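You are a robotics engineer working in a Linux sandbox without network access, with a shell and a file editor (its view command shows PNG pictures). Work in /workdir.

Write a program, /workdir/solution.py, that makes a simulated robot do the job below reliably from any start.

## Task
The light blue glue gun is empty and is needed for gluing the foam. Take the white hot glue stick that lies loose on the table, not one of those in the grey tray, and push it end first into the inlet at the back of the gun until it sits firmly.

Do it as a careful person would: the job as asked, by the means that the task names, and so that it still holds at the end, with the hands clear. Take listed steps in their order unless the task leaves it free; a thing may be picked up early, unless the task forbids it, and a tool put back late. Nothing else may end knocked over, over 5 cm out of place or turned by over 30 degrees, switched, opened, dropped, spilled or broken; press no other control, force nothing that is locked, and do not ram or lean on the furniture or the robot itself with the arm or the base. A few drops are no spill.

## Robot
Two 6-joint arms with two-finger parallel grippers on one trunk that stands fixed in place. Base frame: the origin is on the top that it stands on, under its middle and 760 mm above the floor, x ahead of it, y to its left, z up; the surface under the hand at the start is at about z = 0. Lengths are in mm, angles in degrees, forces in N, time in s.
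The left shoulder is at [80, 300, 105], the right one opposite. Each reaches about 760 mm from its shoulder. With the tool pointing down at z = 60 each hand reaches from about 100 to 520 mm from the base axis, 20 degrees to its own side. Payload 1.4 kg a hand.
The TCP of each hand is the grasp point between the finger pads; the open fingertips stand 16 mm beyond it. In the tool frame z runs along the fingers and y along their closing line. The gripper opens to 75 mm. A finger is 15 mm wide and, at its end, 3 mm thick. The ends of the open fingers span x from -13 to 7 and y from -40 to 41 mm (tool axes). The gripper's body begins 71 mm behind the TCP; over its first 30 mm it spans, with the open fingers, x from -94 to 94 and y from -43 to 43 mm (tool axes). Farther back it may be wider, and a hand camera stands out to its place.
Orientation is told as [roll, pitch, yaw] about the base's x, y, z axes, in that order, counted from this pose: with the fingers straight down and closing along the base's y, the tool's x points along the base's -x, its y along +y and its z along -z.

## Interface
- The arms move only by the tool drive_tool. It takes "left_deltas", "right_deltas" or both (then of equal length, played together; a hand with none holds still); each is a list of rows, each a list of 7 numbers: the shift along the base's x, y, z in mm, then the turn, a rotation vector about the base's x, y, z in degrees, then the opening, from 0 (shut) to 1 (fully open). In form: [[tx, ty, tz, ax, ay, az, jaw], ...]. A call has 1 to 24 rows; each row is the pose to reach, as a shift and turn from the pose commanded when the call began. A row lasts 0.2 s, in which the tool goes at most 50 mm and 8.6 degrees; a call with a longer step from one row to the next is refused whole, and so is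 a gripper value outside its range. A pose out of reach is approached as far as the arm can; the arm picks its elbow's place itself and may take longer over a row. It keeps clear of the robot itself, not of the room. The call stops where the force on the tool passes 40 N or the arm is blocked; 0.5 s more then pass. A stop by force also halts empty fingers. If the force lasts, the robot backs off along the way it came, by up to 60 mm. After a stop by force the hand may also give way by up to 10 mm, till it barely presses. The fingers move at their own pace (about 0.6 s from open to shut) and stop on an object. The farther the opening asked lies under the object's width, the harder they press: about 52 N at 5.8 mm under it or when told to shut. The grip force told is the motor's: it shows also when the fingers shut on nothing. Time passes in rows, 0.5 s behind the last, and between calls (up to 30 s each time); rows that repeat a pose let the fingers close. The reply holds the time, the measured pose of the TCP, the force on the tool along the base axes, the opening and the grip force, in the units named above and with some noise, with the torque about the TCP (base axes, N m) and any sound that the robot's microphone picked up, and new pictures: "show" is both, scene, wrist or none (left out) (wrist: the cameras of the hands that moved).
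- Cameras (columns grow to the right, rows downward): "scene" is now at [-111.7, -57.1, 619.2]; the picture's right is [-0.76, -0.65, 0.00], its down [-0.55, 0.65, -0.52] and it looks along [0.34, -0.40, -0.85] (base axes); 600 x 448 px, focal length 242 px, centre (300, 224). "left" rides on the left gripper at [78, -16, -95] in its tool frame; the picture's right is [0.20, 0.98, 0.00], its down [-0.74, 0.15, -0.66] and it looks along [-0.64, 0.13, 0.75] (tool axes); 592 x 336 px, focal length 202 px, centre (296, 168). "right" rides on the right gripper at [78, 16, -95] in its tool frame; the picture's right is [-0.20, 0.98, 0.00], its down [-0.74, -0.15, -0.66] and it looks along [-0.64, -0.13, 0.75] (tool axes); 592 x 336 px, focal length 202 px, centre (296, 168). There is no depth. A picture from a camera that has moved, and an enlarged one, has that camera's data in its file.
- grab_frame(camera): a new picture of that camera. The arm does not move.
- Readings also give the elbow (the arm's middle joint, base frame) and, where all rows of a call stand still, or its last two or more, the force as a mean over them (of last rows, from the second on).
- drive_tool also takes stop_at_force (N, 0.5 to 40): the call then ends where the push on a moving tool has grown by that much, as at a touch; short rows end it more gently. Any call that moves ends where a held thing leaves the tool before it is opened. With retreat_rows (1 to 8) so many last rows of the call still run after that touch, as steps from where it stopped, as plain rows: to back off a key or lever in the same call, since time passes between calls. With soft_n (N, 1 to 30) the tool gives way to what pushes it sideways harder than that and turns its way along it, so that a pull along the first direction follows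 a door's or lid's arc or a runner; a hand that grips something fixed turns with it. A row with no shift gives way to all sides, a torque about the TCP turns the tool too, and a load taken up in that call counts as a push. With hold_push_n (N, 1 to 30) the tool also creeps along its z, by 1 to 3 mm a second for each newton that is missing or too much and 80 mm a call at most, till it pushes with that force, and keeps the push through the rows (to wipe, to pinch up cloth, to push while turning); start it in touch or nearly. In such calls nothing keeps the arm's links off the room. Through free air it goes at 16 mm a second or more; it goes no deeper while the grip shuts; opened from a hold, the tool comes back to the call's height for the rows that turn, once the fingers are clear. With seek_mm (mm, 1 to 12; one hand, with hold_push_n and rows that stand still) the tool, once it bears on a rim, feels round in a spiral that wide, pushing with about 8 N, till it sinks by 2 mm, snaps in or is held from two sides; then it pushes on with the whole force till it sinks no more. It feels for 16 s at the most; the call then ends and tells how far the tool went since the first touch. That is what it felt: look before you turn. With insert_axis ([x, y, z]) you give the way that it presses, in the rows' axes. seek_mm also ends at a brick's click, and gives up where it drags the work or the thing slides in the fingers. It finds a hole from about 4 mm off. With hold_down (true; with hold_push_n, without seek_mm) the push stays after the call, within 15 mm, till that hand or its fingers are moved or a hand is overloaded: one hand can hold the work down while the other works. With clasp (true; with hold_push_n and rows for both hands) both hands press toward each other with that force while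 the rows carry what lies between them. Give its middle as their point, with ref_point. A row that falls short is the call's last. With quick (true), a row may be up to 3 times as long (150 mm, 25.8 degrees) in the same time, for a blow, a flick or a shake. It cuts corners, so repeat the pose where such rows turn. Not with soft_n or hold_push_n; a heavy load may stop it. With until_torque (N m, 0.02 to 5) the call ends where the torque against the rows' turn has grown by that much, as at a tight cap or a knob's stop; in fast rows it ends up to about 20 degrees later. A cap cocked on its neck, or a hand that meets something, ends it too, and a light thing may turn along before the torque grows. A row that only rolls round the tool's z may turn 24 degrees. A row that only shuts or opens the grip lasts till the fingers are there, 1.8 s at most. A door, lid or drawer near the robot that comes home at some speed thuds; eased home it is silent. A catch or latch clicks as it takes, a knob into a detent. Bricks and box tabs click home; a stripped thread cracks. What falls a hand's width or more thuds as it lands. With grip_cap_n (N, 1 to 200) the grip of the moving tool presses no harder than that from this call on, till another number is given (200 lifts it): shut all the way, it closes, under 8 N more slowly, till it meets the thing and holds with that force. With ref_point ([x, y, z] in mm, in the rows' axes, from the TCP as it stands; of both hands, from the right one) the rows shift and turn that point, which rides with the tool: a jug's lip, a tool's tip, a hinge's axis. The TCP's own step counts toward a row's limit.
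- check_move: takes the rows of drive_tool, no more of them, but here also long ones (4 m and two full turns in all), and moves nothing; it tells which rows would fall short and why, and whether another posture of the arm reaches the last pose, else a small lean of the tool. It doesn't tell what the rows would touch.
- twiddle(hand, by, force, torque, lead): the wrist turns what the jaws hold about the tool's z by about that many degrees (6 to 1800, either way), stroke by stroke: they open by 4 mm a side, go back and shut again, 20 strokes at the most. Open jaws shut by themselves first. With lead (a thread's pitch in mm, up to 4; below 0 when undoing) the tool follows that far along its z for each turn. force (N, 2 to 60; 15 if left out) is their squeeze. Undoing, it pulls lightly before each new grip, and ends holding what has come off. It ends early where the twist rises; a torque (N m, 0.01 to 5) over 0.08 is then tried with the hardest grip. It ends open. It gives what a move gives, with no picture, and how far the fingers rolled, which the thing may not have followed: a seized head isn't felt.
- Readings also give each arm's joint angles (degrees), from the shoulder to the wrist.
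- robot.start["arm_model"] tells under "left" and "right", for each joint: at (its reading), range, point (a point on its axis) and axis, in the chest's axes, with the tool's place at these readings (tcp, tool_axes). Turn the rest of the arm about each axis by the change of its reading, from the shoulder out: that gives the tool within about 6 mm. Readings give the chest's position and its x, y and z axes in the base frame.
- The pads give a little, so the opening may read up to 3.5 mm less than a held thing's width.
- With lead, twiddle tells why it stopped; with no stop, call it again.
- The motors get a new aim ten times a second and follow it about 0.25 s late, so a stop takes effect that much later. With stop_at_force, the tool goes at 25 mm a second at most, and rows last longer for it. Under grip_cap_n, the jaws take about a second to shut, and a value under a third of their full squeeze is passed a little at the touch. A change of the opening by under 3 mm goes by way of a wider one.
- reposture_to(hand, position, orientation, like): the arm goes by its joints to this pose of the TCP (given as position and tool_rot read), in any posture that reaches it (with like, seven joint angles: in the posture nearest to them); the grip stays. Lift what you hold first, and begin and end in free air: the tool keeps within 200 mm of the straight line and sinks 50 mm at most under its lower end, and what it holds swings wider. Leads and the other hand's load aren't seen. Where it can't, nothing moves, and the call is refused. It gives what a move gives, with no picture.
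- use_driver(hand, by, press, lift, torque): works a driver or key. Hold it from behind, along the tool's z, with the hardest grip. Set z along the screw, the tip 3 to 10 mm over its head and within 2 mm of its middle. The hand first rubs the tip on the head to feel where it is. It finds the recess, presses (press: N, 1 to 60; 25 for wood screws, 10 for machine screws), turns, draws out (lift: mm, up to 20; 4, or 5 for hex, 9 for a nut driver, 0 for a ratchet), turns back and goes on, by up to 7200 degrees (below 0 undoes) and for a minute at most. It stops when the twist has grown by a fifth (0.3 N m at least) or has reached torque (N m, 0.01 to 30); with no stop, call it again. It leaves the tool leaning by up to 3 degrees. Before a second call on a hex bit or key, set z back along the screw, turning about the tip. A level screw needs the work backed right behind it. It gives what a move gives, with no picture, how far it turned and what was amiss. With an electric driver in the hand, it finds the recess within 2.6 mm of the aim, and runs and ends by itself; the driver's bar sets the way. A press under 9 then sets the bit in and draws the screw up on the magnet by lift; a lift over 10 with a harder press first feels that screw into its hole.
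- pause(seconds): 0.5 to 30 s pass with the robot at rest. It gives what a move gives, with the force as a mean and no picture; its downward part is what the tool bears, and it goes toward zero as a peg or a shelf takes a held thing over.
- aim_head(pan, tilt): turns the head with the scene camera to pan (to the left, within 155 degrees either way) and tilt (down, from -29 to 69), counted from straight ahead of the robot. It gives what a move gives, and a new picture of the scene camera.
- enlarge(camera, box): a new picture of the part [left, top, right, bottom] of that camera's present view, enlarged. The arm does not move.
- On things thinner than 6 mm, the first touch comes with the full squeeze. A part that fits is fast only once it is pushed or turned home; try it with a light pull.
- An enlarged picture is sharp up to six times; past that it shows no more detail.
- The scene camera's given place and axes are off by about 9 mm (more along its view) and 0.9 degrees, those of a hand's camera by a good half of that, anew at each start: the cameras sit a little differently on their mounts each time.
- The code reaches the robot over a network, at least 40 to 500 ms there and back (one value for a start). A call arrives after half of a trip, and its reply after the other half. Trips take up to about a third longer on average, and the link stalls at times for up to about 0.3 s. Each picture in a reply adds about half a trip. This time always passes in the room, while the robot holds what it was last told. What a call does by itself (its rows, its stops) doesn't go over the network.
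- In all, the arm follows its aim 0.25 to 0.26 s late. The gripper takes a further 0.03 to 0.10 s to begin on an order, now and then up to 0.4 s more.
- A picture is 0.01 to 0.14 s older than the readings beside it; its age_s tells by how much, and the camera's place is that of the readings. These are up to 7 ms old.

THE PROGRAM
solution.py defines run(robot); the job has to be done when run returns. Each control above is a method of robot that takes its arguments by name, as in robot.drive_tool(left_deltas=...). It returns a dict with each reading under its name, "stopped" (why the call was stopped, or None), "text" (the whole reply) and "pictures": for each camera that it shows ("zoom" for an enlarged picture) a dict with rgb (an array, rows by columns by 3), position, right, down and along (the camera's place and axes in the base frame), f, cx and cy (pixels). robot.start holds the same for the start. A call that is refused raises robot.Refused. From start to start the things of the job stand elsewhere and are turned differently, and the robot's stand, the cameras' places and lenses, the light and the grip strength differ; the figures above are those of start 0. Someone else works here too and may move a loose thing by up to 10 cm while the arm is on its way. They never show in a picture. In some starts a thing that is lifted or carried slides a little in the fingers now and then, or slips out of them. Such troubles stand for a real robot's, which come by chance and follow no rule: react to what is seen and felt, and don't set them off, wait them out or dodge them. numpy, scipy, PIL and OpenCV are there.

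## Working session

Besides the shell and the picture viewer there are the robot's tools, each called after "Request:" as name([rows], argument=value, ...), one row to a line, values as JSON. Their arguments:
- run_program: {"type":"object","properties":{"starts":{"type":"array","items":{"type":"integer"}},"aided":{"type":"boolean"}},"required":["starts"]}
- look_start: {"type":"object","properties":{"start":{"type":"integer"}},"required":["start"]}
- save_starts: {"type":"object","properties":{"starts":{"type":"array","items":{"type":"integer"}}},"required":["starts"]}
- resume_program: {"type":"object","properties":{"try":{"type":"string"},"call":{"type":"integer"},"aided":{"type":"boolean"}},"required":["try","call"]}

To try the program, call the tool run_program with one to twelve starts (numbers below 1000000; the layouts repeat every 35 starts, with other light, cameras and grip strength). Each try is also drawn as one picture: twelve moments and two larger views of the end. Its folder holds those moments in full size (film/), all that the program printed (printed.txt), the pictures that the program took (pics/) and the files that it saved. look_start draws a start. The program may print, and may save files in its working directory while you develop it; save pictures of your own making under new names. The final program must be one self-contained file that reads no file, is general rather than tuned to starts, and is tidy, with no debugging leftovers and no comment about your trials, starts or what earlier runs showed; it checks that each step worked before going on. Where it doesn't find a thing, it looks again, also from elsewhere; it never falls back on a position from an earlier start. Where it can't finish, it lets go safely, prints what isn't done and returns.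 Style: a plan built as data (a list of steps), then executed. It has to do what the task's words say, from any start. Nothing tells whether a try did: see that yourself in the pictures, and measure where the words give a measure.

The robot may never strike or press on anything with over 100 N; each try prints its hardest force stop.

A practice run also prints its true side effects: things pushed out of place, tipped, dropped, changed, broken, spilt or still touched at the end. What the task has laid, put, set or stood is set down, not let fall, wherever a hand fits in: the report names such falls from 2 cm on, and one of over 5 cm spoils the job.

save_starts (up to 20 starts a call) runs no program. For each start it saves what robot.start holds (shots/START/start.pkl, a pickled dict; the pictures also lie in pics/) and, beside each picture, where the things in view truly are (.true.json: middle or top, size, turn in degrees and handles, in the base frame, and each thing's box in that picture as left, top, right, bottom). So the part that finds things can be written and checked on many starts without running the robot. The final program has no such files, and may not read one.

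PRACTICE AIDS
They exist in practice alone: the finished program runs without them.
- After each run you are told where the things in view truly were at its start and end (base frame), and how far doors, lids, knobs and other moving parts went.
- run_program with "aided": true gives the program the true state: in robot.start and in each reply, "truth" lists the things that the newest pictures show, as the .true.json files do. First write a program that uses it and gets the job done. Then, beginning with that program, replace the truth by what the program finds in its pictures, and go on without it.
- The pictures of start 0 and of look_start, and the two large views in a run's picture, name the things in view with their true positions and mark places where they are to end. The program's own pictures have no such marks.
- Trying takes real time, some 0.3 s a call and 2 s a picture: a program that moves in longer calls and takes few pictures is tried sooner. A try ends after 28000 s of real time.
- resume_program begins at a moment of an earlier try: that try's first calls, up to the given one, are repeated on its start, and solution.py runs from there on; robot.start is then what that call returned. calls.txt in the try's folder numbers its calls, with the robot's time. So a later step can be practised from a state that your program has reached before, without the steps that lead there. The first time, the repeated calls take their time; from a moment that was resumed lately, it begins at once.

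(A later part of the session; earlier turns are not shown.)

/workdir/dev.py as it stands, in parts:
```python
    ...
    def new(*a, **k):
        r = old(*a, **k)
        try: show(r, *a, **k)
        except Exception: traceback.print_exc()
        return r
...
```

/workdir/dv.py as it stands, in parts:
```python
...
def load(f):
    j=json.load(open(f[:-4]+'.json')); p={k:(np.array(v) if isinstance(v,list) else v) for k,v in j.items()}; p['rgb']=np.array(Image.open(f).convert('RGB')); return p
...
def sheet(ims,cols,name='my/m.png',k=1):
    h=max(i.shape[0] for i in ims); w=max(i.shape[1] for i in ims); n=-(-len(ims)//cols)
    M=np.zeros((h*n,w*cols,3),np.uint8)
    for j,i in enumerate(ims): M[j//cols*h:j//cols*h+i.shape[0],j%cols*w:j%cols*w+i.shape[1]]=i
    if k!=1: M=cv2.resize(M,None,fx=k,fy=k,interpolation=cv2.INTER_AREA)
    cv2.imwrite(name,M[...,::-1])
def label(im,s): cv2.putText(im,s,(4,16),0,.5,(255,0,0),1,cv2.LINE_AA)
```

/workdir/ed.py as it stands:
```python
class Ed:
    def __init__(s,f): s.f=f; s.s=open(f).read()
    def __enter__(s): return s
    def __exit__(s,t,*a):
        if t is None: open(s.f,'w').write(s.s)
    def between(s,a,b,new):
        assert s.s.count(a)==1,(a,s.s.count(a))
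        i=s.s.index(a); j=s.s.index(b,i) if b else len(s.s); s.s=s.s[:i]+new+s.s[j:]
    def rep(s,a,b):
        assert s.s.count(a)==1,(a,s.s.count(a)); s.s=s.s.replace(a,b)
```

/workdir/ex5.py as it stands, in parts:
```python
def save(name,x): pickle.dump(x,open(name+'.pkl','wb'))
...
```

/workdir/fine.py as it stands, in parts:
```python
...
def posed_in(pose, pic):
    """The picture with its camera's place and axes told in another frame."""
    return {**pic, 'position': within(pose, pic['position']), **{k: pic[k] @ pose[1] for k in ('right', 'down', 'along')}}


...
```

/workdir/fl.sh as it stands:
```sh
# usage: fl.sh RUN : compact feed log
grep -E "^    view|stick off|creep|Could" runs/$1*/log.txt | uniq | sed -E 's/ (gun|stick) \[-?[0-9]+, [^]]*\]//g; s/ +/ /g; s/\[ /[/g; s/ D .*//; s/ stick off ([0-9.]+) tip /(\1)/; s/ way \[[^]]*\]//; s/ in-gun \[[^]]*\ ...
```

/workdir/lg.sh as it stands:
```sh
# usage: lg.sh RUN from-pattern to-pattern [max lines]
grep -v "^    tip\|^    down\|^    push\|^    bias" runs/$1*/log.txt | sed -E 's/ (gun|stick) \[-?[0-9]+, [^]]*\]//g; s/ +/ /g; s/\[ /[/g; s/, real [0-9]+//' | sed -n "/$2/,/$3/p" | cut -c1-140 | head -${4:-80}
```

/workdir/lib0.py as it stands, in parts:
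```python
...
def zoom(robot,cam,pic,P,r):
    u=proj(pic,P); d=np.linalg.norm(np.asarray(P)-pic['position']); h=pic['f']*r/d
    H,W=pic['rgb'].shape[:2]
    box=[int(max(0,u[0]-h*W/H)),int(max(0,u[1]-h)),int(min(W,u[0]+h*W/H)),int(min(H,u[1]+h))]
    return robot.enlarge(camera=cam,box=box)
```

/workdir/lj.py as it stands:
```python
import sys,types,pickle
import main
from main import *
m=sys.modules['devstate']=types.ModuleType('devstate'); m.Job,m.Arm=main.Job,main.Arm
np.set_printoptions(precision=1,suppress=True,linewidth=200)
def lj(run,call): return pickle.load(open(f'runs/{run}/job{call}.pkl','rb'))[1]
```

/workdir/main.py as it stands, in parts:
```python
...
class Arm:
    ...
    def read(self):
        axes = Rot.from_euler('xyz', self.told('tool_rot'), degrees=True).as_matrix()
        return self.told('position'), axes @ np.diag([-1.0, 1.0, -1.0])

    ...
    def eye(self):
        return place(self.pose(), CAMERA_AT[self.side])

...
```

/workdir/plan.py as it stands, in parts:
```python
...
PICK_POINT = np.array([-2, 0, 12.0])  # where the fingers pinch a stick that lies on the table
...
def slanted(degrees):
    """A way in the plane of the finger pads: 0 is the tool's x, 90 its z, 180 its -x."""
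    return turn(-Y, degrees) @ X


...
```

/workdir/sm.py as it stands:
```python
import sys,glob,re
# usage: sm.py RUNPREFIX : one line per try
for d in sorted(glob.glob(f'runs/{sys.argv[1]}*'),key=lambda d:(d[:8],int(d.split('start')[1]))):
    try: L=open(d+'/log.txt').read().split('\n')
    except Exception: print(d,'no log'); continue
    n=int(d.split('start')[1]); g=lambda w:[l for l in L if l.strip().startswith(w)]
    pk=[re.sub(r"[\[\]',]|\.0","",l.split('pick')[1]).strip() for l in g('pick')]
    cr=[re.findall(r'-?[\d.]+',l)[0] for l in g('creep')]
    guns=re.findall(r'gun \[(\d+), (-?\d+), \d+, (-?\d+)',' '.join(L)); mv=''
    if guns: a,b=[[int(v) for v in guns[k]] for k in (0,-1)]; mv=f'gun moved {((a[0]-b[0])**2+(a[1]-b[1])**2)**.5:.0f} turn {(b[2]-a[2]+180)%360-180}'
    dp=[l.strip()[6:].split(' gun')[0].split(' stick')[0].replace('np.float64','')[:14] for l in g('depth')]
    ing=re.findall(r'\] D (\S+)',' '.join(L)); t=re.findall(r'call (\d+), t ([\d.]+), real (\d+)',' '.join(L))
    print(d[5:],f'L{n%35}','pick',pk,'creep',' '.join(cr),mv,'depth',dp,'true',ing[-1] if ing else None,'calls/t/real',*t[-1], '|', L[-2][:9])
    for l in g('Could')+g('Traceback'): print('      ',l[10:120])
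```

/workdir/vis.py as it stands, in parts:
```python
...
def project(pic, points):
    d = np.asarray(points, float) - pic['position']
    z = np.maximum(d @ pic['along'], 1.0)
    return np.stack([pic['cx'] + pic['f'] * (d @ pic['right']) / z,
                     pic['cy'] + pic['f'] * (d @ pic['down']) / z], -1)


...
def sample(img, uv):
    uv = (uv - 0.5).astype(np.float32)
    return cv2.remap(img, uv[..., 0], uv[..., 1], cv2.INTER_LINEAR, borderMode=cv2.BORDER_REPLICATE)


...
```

Request:
run_program(starts=[77,87,73,41,85], aided=true)

```text
start 77: the program ran to its end; ended at 307 s after 205 calls; force stops 0; side effects: none; picture: runs/035_start77/film.png
truly, at the start (base frame, mm): glue gun inlet top [234.0, -147.0, 69.0], turned -80.0 degrees; bamboo board middle [311.0, 284.0, 8.0], turned -97.0 degrees; long foam slab middle [515.0, 270.0, 11.0], turned -96.0 degrees; glue gun plug middle [508.0, -370.0, 45.0], turned -90.0 degrees; glue gun cord middle [298.0, -346.0, 6.0]; card fence middle [250.0, 300.0, 16.0], turned -126.0 degrees; felt pen middle [251.0, 237.0, 21.0], turned -37.0 degrees; foam crumb middle [458.0, 152.0, 3.0], turned -75.0 degrees; pen cap middle [490.0, -167.0, 10.0], turned 179.0 degrees; pen cap middle [520.0, -171.0, 10.0], turned 180.0 degrees; socket switch middle [587.0, -370.0, 38.0], turned to -11.0 degrees (shut -11.0, open 11.0); glue gun middle [228.0, -165.0, 53.0], turned 73.0 degrees; pen cap middle [550.0, -167.0, 10.0], turned -180.0 degrees; wiggle eye middle [607.0, 276.0, 6.0], turned -90.0 degrees; foam wing middle [610.0, 346.0, 5.0], turned -110.0 degrees; foam wing middle [617.0, 311.0, 5.0], turned 75.0 degrees
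truly, at the end (base frame, mm): hot glue stick middle [225.0, -188.0, 97.0], turned 97.0 degrees; glue gun inlet top [237.0, -148.0, 69.0], turned -79.0 degrees; card fence middle [250.0, 300.0, 16.0], turned -126.0 degrees; felt pen middle [251.0, 237.0, 21.0], turned -37.0 degrees; bamboo board middle [311.0, 284.0, 8.0], turned -97.0 degrees; glue gun middle [232.0, -166.0, 53.0], turned 73.0 degrees; pen cap middle [204.0, 174.0, 22.0], turned -37.0 degrees; glue gun trigger middle [234.0, -158.0, 29.0], turned to -0.0 degrees (shut 0.0, open 24.0); glue gun cord middle [298.0, -346.0, 6.0]
truly, parts that move: socket switch turns from -11 (shut) to 11 (open) degrees: -11 at the start, -11 to -11 on the way, -11 at the end; glue gun trigger turns from 0 (shut) to 24 (open) degrees: -0 at the start, -0 to -0 on the way, -0 at the end; wire stand turns from 0 (shut) to 125 (open) degrees: -0 at the start, -0 to 0.1 on the way, -0 at the end
Could not pick the stick up: the stick is not where it was.
Could not pick the stick up: the stick is not where it was.
Could not pick the stick up: the stick is not where it was.
Could not pick the stick up: the stick is not where it was.
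Done: the stick sits firmly in the gun.

start 87: the program ran to its end; ended at 183 s after 147 calls; force stops 0; side effects: none; picture: runs/035_start87/film.png
truly, at the start (base frame, mm): glue gun inlet top [346.0, -156.0, 69.0], turned -100.0 degrees; bamboo board middle [361.0, 284.0, 8.0], turned -97.0 degrees; glue gun cord middle [348.0, -342.0, 6.0]; card fence middle [300.0, 300.0, 16.0], turned -126.0 degrees; glue gun middle [335.0, -171.0, 53.0], turned 53.0 degrees; felt pen middle [301.0, 237.0, 21.0], turned -37.0 degrees; glue gun trigger middle [340.0, -165.0, 29.0], turned to -0.0 degrees (shut 0.0, open 24.0); glue gun plug middle [558.0, -370.0, 45.0], turned -90.0 degrees; long foam slab middle [565.0, 270.0, 11.0], turned -96.0 degrees; wire stand middle [373.0, -121.0, 9.0], turned to -0.0 degrees (shut 0.0, open 125.0); foam crumb middle [545.0, 398.0, 3.0], turned -25.0 degrees; foam crumb middle [508.0, 152.0, 3.0], turned -75.0 degrees; pen cap middle [254.0, 174.0, 22.0], turned -37.0 degrees; pen cap middle [540.0, -167.0, 10.0], turned 179.0 degrees; pen cap middle [570.0, -171.0, 10.0], turned 180.0 degrees; hot glue stick middle [430.0, -85.0, 7.0], turned -5.0 degrees
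truly, at the end (base frame, mm): hot glue stick middle [321.0, -190.0, 97.0], turned 121.0 degrees; glue gun inlet top [346.0, -157.0, 69.0], turned -99.0 degrees; card fence middle [300.0, 300.0, 16.0], turned -126.0 degrees; felt pen middle [301.0, 237.0, 21.0], turned -37.0 degrees; glue gun middle [335.0, -172.0, 53.0], turned 53.0 degrees; pen cap middle [254.0, 174.0, 22.0], turned -37.0 degrees; bamboo board middle [361.0, 284.0, 8.0], turned -97.0 degrees; glue gun trigger middle [340.0, -165.0, 29.0], turned to -0.0 degrees (shut 0.0, open 24.0); glue gun cord middle [349.0, -342.0, 6.0]
truly, parts that move: glue gun trigger turns from 0 (shut) to 24 (open) degrees: -0 at the start, -0 to -0 on the way, -0 at the end; wire stand turns from 0 (shut) to 125 (open) degrees: -0 at the start, -0 to 0.1 on the way, -0 at the end
Done: the stick sits firmly in the gun.

start 73: the program ran to its end; ended at 448 s after 383 calls; force stops 0; side effects: none; picture: runs/035_start73/film.png
truly, at the start (base frame, mm): glue gun inlet top [358.0, -104.0, 70.0], turned -71.0 degrees; glue gun cord middle [355.0, -288.0, 6.0]; bamboo board middle [361.0, 334.0, 8.0], turned -97.0 degrees; felt pen middle [301.0, 287.0, 21.0], turned -37.0 degrees; card fence middle [300.0, 350.0, 16.0], turned -126.0 degrees; glue gun plug middle [558.0, -320.0, 45.0], turned -90.0 degrees; foam crumb middle [508.0, 202.0, 3.0], turned -75.0 degrees; glue gun middle [355.0, -122.0, 54.0], turned 82.0 degrees; pen cap middle [254.0, 224.0, 22.0], turned -37.0 degrees; long foam slab middle [565.0, 320.0, 11.0], turned -96.0 degrees; glue gun trigger middle [357.0, -115.0, 30.0], turned to -0.0 degrees (shut 0.0, open 24.0); card offcut middle [438.0, 95.0, 0.0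], turned -70.0 degrees; small foam block middle [538.0, 135.0, 11.0], turned -81.0 degrees; card offcut middle [410.0, 86.0, 0.0], turned 0.0 degrees; pen cap middle [540.0, -117.0, 10.0], turned 179.0 degrees; socket switch middle [637.0, -320.0, 38.0], turned to -11.0 degrees (shut -11.0, open 11.0)
truly, at the end (base frame, mm): hot glue stick middle [350.0, -138.0, 97.0], turned -2.0 degrees; glue gun inlet top [357.0, -98.0, 69.0], turned -72.0 degrees; felt pen middle [301.0, 287.0, 21.0], turned -37.0 degrees; pen cap middle [254.0, 224.0, 22.0], turned -37.0 degrees; card fence middle [300.0, 350.0, 16.0], turned -126.0 degrees; glue gun middle [355.0, -116.0, 53.0], turned 81.0 degrees; glue gun cord middle [355.0, -287.0, 6.0]; bamboo board middle [361.0, 334.0, 8.0], turned -97.0 degrees
truly, parts that move: glue gun trigger turns from 0 (shut) to 24 (open) degrees: -0 at the start, -0 to -0 on the way, -0 at the end; socket switch turns from -11 (shut) to 11 (open) degrees: -11 at the start, -11 to -11 on the way, -11 at the end; wire stand turns from 0 (shut) to 125 (open) degrees: -0 at the start, -0 to -0 on the way, -0 at the end
Could not feed it in: the stick did not enter the inlet.
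Done: the stick sits firmly in the gun.

start 41: the program ran to its end; ended at 188 s after 131 calls; force stops 0; side effects: none; picture: runs/035_start41/film.png
truly, at the start (base frame, mm): glue gun inlet top [280.0, -97.0, 69.0], turned -69.0 degrees; bamboo board middle [361.0, 334.0, 8.0], turned -97.0 degrees; glue gun cord middle [347.0, -295.0, 6.0]; felt pen middle [301.0, 287.0, 21.0], turned -37.0 degrees; card fence middle [300.0, 350.0, 16.0], turned -126.0 degrees; foam crumb middle [508.0, 202.0, 3.0], turned -75.0 degrees; glue gun plug middle [558.0, -320.0, 45.0], turned -90.0 degrees; pen cap middle [254.0, 224.0, 22.0], turned -37.0 degrees; long foam slab middle [565.0, 320.0, 11.0], turned -96.0 degrees; glue gun middle [279.0, -115.0, 53.0], turned 84.0 degrees; card offcut middle [438.0, 95.0, 0.0], turned -70.0 degrees; small foam block middle [538.0, 135.0, 11.0], turned -81.0 degrees; card offcut middle [410.0, 86.0, 0.0], turned 0.0 degrees; glue gun trigger middle [279.0, -107.0, 29.0], turned to -0.0 degrees (shut 0.0, open 24.0); card offcut middle [466.0, 86.0, 0.0], turned 70.0 degrees; socket switch middle [637.0, -320.0, 38.0], turned to -11.0 degrees (shut -11.0, open 11.0)
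truly, at the end (base frame, mm): hot glue stick middle [277.0, -137.0, 97.0], turned -12.0 degrees; glue gun inlet top [280.0, -96.0, 69.0], turned -68.0 degrees; felt pen middle [301.0, 287.0, 21.0], turned -37.0 degrees; pen cap middle [254.0, 224.0, 22.0], turned -37.0 degrees; card fence middle [300.0, 350.0, 16.0], turned -126.0 degrees; glue gun middle [279.0, -114.0, 53.0], turned 85.0 degrees; bamboo board middle [361.0, 334.0, 8.0], turned -97.0 degrees; glue gun cord middle [347.0, -295.0, 6.0]; glue gun trigger middle [279.0, -106.0, 29.0], turned to -0.0 degrees (shut 0.0, open 24.0)
truly, parts that move: glue gun trigger turns from 0 (shut) to 24 (open) degrees: -0 at the start, -0 to -0 on the way, -0 at the end; socket switch turns from -11 (shut) to 11 (open) degrees: -11 at the start, -11 to -11 on the way, -11 at the end; wire stand turns from 0 (shut) to 125 (open) degrees: -0 at the start, -0 to 0.1 on the way, -0 at the end
Done: the stick sits firmly in the gun.

start 85: the program ran to its end; ended at 200 s after 169 calls; force stops 0; side effects: none; picture: runs/035_start85/film.png
truly, at the start (base frame, mm): hot glue stick middle [526.0, -242.0, 4.0], turned 16.0 degrees; glue gun inlet top [335.0, -244.0, 71.0], turned 114.0 degrees; glue gun middle [336.0, -225.0, 55.0], turned -94.0 degrees; bamboo board middle [361.0, 284.0, 8.0], turned -97.0 degrees; glue gun cord middle [356.0, -304.0, 7.0]; glue gun trigger middle [336.0, -234.0, 31.0], turned to -0.0 degrees (shut 0.0, open 24.0); wire stand middle [332.0, -290.0, 12.0], turned to -0.0 degrees (shut 0.0, open 125.0); card fence middle [300.0, 300.0, 16.0], turned -126.0 degrees; felt pen middle [301.0, 237.0, 21.0], turned -37.0 degrees; glue gun plug middle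 [558.0, -370.0, 45.0], turned -90.0 degrees; long foam slab middle [565.0, 270.0, 11.0], turned -96.0 degrees; foam crumb middle [545.0, 398.0, 3.0], turned -25.0 degrees; pen cap middle [254.0, 174.0, 22.0], turned -37.0 degrees; foam crumb middle [508.0, 152.0, 3.0], turned -75.0 degrees; pen cap middle [540.0, -167.0, 10.0], turned 179.0 degrees; pen cap middle [570.0, -171.0, 10.0], turned 180.0 degrees
truly, at the end (base frame, mm): hot glue stick middle [337.0, -207.0, 99.0], turned 173.0 degrees; glue gun inlet top [333.0, -248.0, 71.0], turned 112.0 degrees; glue gun middle [335.0, -230.0, 55.0], turned -97.0 degrees; glue gun trigger middle [334.0, -239.0, 31.0], turned to -0.0 degrees (shut 0.0, open 24.0); card fence middle [300.0, 300.0, 16.0], turned -126.0 degrees; felt pen middle [301.0, 237.0, 21.0], turned -37.0 degrees; wire stand middle [328.0, -294.0, 12.0], turned to -0.0 degrees (shut 0.0, open 125.0); pen cap middle [254.0, 174.0, 22.0], turned -37.0 degrees; bamboo board middle [361.0, 284.0, 8.0], turned -97.0 degrees; glue gun cord middle [356.0, -306.0, 7.0]
truly, parts that move: glue gun trigger turns from 0 (shut) to 24 (open) degrees: -0 at the start, -0 to -0 on the way, -0 at the end; wire stand turns from 0 (shut) to 125 (open) degrees: -0 at the start, -0 to -0 on the way, -0 at the end; socket switch turns from -11 (shut) to 11 (open) degrees: -11 at the start, -11 to -11 on the way, -11 at the end
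Done: the stick sits firmly in the gun.
```

```bash
cd /workdir && python3 sm.py 035 | cut -c1-220
```

```text
035_start41 L6 pick ['0.1 l -8 48 0', '0.1 l -8 48 0'] creep 7.5 27. gun moved 1 turn 1 depth ['1 40.4'] true 41.8 calls/t/real 130 184.7 291 | Done: the
035_start73 L3 pick ['0.1 l -8 48 0', '0.1 l -8 48 0'] creep 1.7 1.9 2.1 1.9 1.9 1.8 7.9 27.1 gun moved 6 turn -1 depth ['1 41.1'] true 42.2 calls/t/real 382 445.5 724 | Done: the
       feed it in: the stick did not enter the inlet.
035_start77 L7 pick ['0.4 l -8 48 -8', '0.9 l -16 48 -8', '1.2 l -8 48 -8', '1.9 l -16 48 -8', '2 l -8 48 -8', '2.9 l -16 48 -16', '2.7 l -8 48 -8', '3.7 l -16 48 -8', '3.4 l 0 44 -16', '4.3 l -8 44 -24'] creep 8.7 26.2 
       pick the stick up: the stick is not where it was.
       pick the stick up: the stick is not where it was.
       pick the stick up: the stick is not where it was.
       pick the stick up: the stick is not where it was.
035_start85 L15 pick ['0.3 r 0 48 8', '0.3 r -8 48 8'] creep 7.2 26.9 gun moved 5 turn -3 depth ['1 41.9'] true 41.7 calls/t/real 168 198.1 349 | Done: the
035_start87 L17 pick ['1 l -8 48 8', '1 l -8 48 8'] creep 8.1 26.1 gun moved 1 turn 0 depth ['1 41.5'] true 41.5 calls/t/real 146 181.2 306 | Done: the
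```

```bash
cd /workdir; sh fl.sh 035_start73 400 | head -4;  sh fl.sh 035_start73 400 | tail -3; sh lg.sh 035_start77 "== pick" "== clear" 12; grep -A8 "== feed it in" runs/035_start73/log.txt | head -9 | sed -E 's/ +/ /g' | cut -c1-120
```

```text
 view -70.0 [('hand', -8, 0.39)] (8.5)[-34.2 8.5 -0.3] (2.6)[-14.7 -1.5 2.7] (0.8)[-9.7 -0.3 0.4] (0.8)[-6.4 0.7 1.7] (0.5)[-4.1 0.5 0.7] (1.0)[-2.7 0.2 0.1] (0.1)[0.4 0.6 -1.3] (0.3)[0.5 -0.2 -0.8] (0.1)[1.4 -0.6 -0.6] (0.0)[1.7 -0.4 -0.4] (0.8)[1.9 0.2 0.3] (0.5)[1.8 0.3 0.3] (0.1)[1.7 0.1 -0.1]  creep [1.7 4.6] [1.7 0.1 -0.1] 
(2.3)[-4.7 -2.2 2.4] (0.5)[-1 -0.7 0.6] (0.1)[-0.8 0.5 -0.2] (0.9)[-0.5 0.7 -0.1] (0.7)[-0.4 0.5 -0.1] (0.9)[-0.2 0.7 -0.3] (0.5)[0.2 0.6 -0.5] (0.5)[1.6 0.1 -1 ] (0.5)[2 -0.5 -1 ] (0.3)[1.8 -0.4 -0.2] (0.2)[2 -0.2 -0.1] (0.3)[1.9 0.1 0.2]  creep [1.9 4.6] [1.9 0.1 0.2] 
(2.5)[-3.8 -2.1 1.8] (0.3)[-1.5 0.5 0.4] (0.5)[-0.9 1.2 -0.3] (0.3)[1.1 2 -1.2] (1.1)[1.9 2.2 -1.6] (0.9)[1.9 2.1 -0.7] (0.3)[2 1.1 0.8] (0.2)[2.2 1 0.8] (0.2)[2.4 0.3 0.6] (0.9)[2.1 0.5 0.5] (0.4)[1.7 0.3 0.4] (0.7)[2 0.5 0.2] (0.2)[1.8 0.6 -0.1] (0.5)[2.1 0.9 -0.4]  creep [2.1 5.5] [2.1 0.9 -0.4] 
(1.9)[-3.6 -1.6 1.5] (0.0)[-3.5 -0.3 -0.2] (0.3)[-0.9 0.8 -1.9] (1.6)[1.6 1.6 -3.8] (1.1)[0.5 0.5 -0.9] (0.2)[0.8 -0 -0.6] (0.2)[1.8 0.2 -1.1] (0.1)[2.1 0.4 -1 ] (0.1)[1.9 0.2 -1.4]  creep [1.9 4.7] [1.9 0.2 -1.4] 
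 feed it in: the stick did not enter the inlet. 
 view -10.0 [('hand', 75, 0.51)] (5.1)[-35.4 -1.1 3.9] (2.8)[-11.4 3 -1.4] (2.4)[-9.4 -2.2 1.5] (0.3)[-6.7 -0.1 0.9] (0.6)[-4.4 0.6 -0.8] (1.0)[-4.5 0.7 -0.8] (1.0)[-2.8 1.1 -0.1] (0.3)[-2.6 0.2 0.2] (0.3)[-1.2 -1.2 0.6] (0.7)[-0.2 -0.5 0.1] (0.4)[1.4 0.2 -0.7] (0.4)[1.3 0.3 -0.2] (0.4)[2.8 0 0.2] (0.4)[4.4 0.4 0.6] (0.3)[5.6 -0.2 -0.2] (0.3)[7.9 0.2 0.5]  creep [7.9 0 ] [7.9 0.2 0.5] 
 creep [27.1 1.1] [27.1 -0 0 ] 
== pick the stick up (call 10, t 11.3)
 pick 0.4 l -8 48 -8
 way left [-1. -24. 61. 81. 1. -1.] [-72. 31. 75. 66. -28. -34.] 32
 #3 spot [(1.0, [-24.0, -27.0], 87.0), (0.59, [89.0, 18.0], 96.0), (0.45, [-22.0, -81.0], 96.0)]
 #4 sides 1.00 off [0.2 3.4] w 7.6 len 84
 end 0.96 -4.1
 end 0.84 17.7
 pick 0.9 l -16 48 -8
 way left [-72. 30. 77. 65. -27. -34.] [-90. 35. 73. 57. -9. 1.] 8
 #5 sides 1.00 off [13.5 9.3] w 8.4 len 83
 end 0.99 7.1
 #6 sides 1.00 off [1.4 0.6] w 8.8 len 89
== feed it in (call 45, t 82.1, real 121) gun [355, -122, 54, 82, 1] stick [347, -179, 131] in-gun [-6.1 -0. 5. ] D -5.8
 #22 sides 0.58 off [2.4 2.2] w 5.7 len 34
 out 48.4
 #23 gun share 0.83 shift [0.4 0.2 1.2] turn [0.2 0.1 0.2]
 #24 sides 0.96 off [0.1 0. ] w 7.2 len 88
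 #25 gun share 0.94 shift [-2.3 1.3 -1.8] turn [ 0.4 -0.2 0. ]
 bias left [-11.2 3.5 -0.4] [ 1. -0.2 0.2]
 stick off 0.8 tip [-6.4 0.7 1.7] way [-0.2 -0.3] gun [355, -122, 54, 82, 1] stick [347, -179, 131] in-gun [-6.1 -0. 5. 
 #26 sides 0.58 off [2.1 1.9] w 5.7 len 34
```

```bash
cd /workdir && grep -E "^    #[0-9]+ sides|^    out" runs/035_start73/log.txt | grep -B1 out | grep sides | head -7 | sed -E 's/ +/ /g'; python3 - <<'E'
from PIL import Image
import glob
fs=[glob.glob(f'runs/035_start73/ov{k:03d}*')[0] for k in (7,21,20,26)]
ims=[Image.open(f) for f in fs]
M=Image.new('RGB',(1184,672))
for k,i in enumerate(ims): M.paste(i,((k%2)*592,(k//2)*336))
M.save('my/m.png')
E
```

```text
 #7 sides 1.00 off [0.6 0.3] w 7.4 len 27
 #9 sides 0.98 off [0.6 0.8] w 7.7 len 27
 #11 sides 0.58 off [2.3 2.1] w 5.8 len 29
 #14 sides 0.58 off [2.3 2.2] w 5.8 len 30
 #18 sides 0.59 off [2.5 2.3] w 5.8 len 32
 #22 sides 0.58 off [2.4 2.2] w 5.7 len 34
 #26 sides 0.58 off [2.1 1.9] w 5.7 len 34
```

View /workdir/my/m.png

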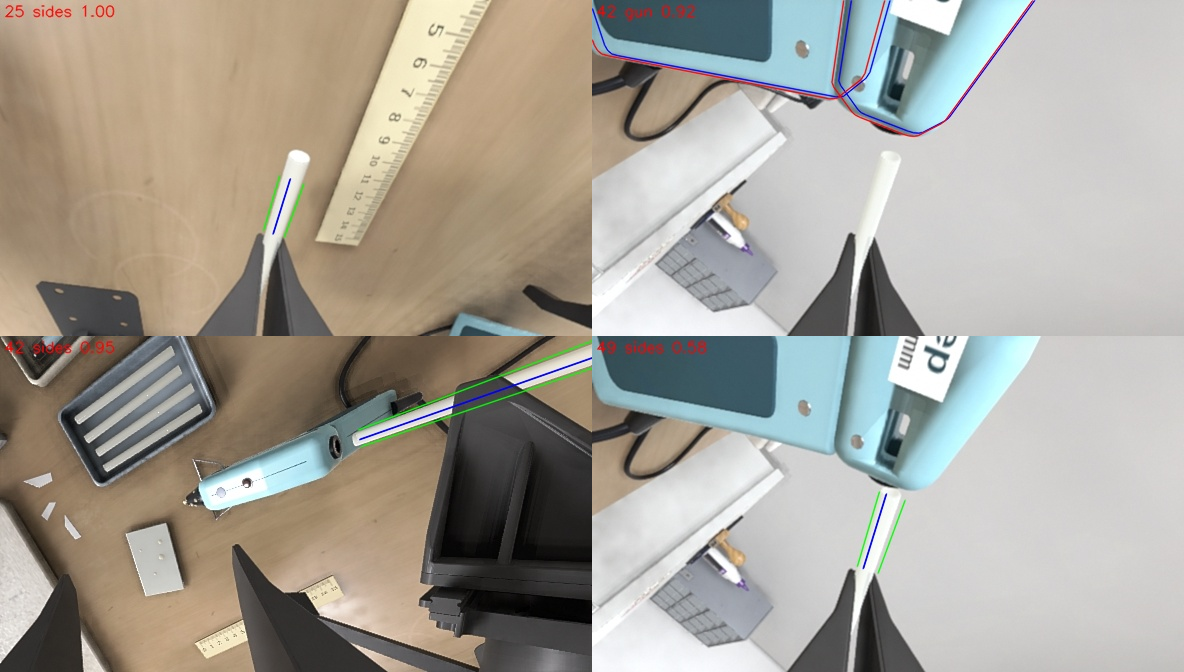

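```bash
cd /workdir && cat > t.py <<'E'
from dv import *
from plan import *
import re
d='runs/035_start73'
calls=open(d+'/calls.txt').read().split('\n')
fs=[f for f in sorted(glob.glob(d+'/pics/*zoom.png')) if 25<=int(f.split('/')[-1][:3])<=60]
s=pickle.load(open('shots/3/start.pkl','rb'))
def tool(p,lens):
    A=np.stack([p[k] for k in ('right','down','along')],1); B=np.stack([lens[k] for k in ('right','down','along')],1)
    R=A@B.T; return p['position']-R@lens['position'],R
ax=Rot.from_euler('xyz',s['left_tool_rot'],degrees=True).as_matrix()@np.diag([-1.,1,-1]); lens=posed_in((np.array(s['left_position']),ax),s['pictures']['left'])
out=[]
for f in fs:
    p=load(f)
    if p['rgb'].shape[0]!=336: continue
    T=tool(p,lens); q=posed_in(T,p)
    pts=PICK_POINT+np.arange(60,-6,-.2)[:,None,None]*slanted(-8)+np.arange(-9,9,.1)[None,:,None]*Y
    im=sample(p['rgb'],project(q,pts))
    if im[-10:,:20].mean()>110 or im[150:200,85:95].mean()<150: continue
    im=im.copy(); im[::6,90]=(255,0,0); label(im,f.split('/')[-1][:3]); out.append(im)
sheet(out[:7],7)
E
python3 t.py
```

```text
Traceback (most recent call last):
  File "/workdir/t.py", line 21, in <module>
    sheet(out[:7],7)
    ~~~~~^^^^^^^^^^^
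  File "/workdir/dv.py", line 17, in sheet
    h=max(i.shape[0] for i in ims); w=max(i.shape[1] for i in ims); n=-(-len(ims)//cols)
ValueError: max() iterable argument is empty
```

View /workdir/my/m.png

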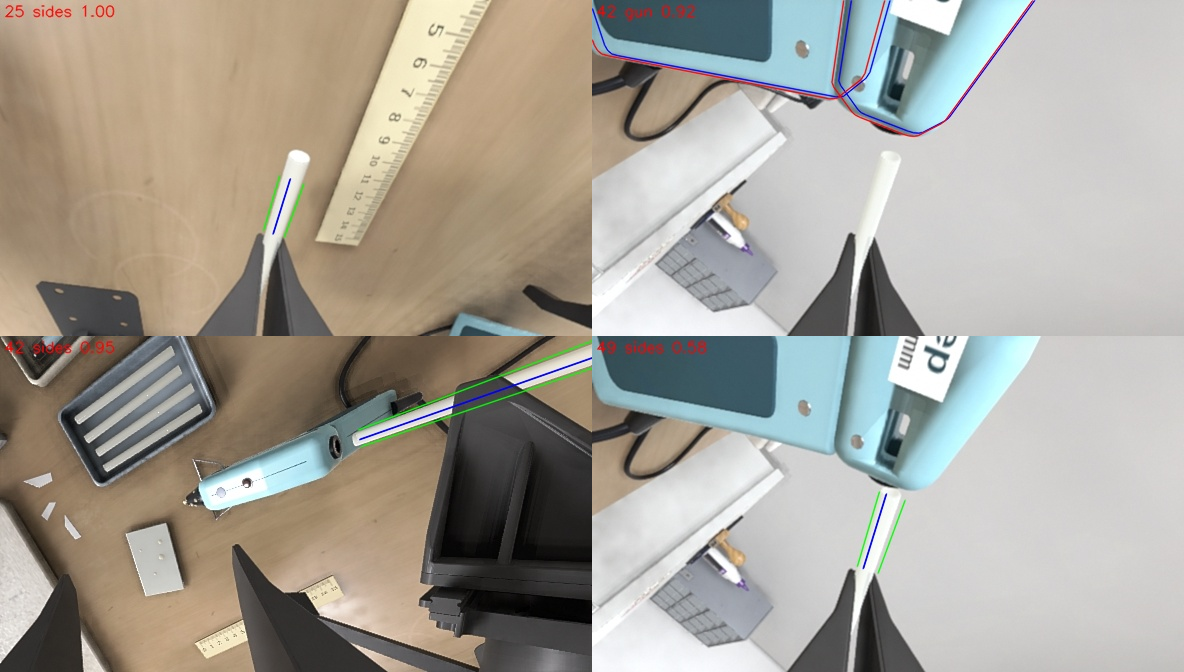

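```bash
cd /workdir && cat > own.py <<'E'
from lj import *
from dv import load,label,sheet,glob
import re
def own_pics(run):
    """own-camera gauge pictures of a run, posed in the tool frame: (call, pic, stick)"""
    d='runs/'+run; log=open(d+'/log.txt').read()
    c=int(re.findall(r'== line it up[^(]*\(call (\d+)',log)[0]); j=lj(run,c); arm=j.feeder
    calls={int(l.split()[0].rstrip(':.')):l for l in open(d+'/calls.txt') if l[:1].isdigit() or l.strip()[:1].isdigit()}
    start=int(re.findall(r'== bring[^(]*\(call (\d+)',log)[0]); stop=min(int(x) for x in re.findall(r'== (?:clear|let go)[^(]*\(call (\d+)',log) if int(x)>c)
    for f in sorted(glob.glob(d+'/pics/*zoom.png')):
        n=int(f.split('/')[-1][:3])
        if start<=n<=stop and arm.side in calls.get(n,''):
            p=load(f); p['rgb']=np.minimum(p['rgb']*getattr(j,'gains',{arm.side:1})[arm.side],255).astype(np.uint8)
            p.update({k:arm.lens[k] for k in ('right','down','along')},position=arm.lens['position']+arm.mount)
            yield n,p,arm.stick
if __name__=='__main__':
    out=[]
    for n,p,(tip,way) in own_pics(sys.argv[1]):
        pts=PICK_POINT+np.arange(60,-6,-.2)[:,None,None]*way+np.arange(-9,9,.1)[None,:,None]*Y
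        im=sample(p['rgb'],project(p,pts)).copy(); im[::6,90]=(255,0,0); label(im,str(n)); out.append(im)
    sheet(out[:7],7)
E
sed -n 25,28p runs/035_start73/calls.txt | cut -c1-150; python3 own.py 035_start73
```

```text
25 46.7 s enlarge
26 54.0 s drive_tool
27 54.3 s enlarge
28 55.0 s enlargeTraceback (most recent call last):
  File "/workdir/own.py", line 21, in <module>
    sheet(out[:7],7)
    ~~~~~^^^^^^^^^^^
  File "/workdir/dv.py", line 17, in sheet
    h=max(i.shape[0] for i in ims); w=max(i.shape[1] for i in ims); n=-(-len(ims)//cols)
ValueError: max() iterable argument is empty
```

```bash
cd /workdir && python3 - <<'E'
from ed import Ed
with Ed('own.py') as e:
    e.rep("        if start<=n<=stop and arm.side in calls.get(n,''):\n            p=load(f);","        p=load(f); tt=j.gun[0]\n        if start<=n<=stop and np.linalg.norm(p['position']-(arm.eye()-arm.drift))<70:\n            p=load(f);")
    e.rep("if start<=n<=stop and np.linalg.norm(p['position']-(arm.eye()-arm.drift))<70:","if n==start+1 or (start<=n<=stop and np.linalg.norm(p['position']-(arm.eye()-arm.drift))<70):")
E
python3 own.py 035_start73
```

```text
(no output)
```

View /workdir/my/m.png

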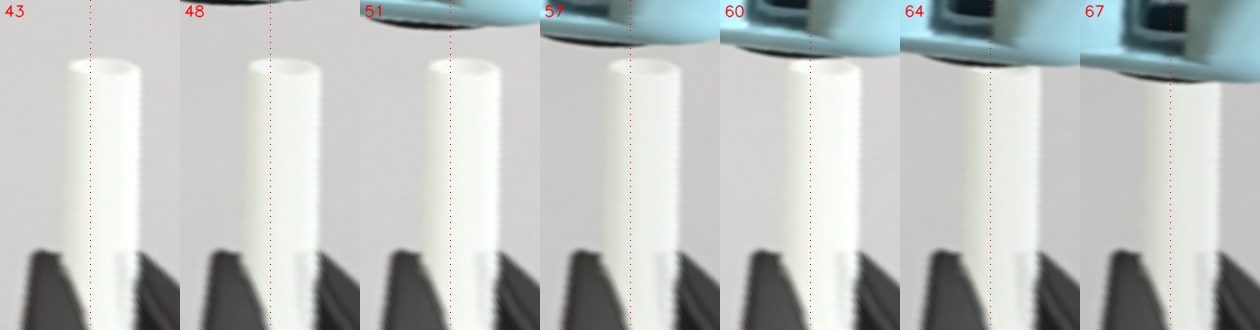

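```bash
cd /workdir && wc -l kin.py vis.py gunfit.py fine.py plan.py main.py dev.py && cat b.sh cat.sh
```

```text
   99 kin.py
   94 vis.py
  119 gunfit.py
  250 fine.py
  237 plan.py
  719 main.py
   90 dev.py
 1608 total
sh cat.sh kin.py vis.py gunfit.py fine.py plan.py main.py dev.py "$@" && python3 -c "import runpy; runpy.run_path('solution.py')"
cat "$@" | grep -v -E '^from (kin|vis|gunfit|stickfit|plan|fine) import' > solution.py
```

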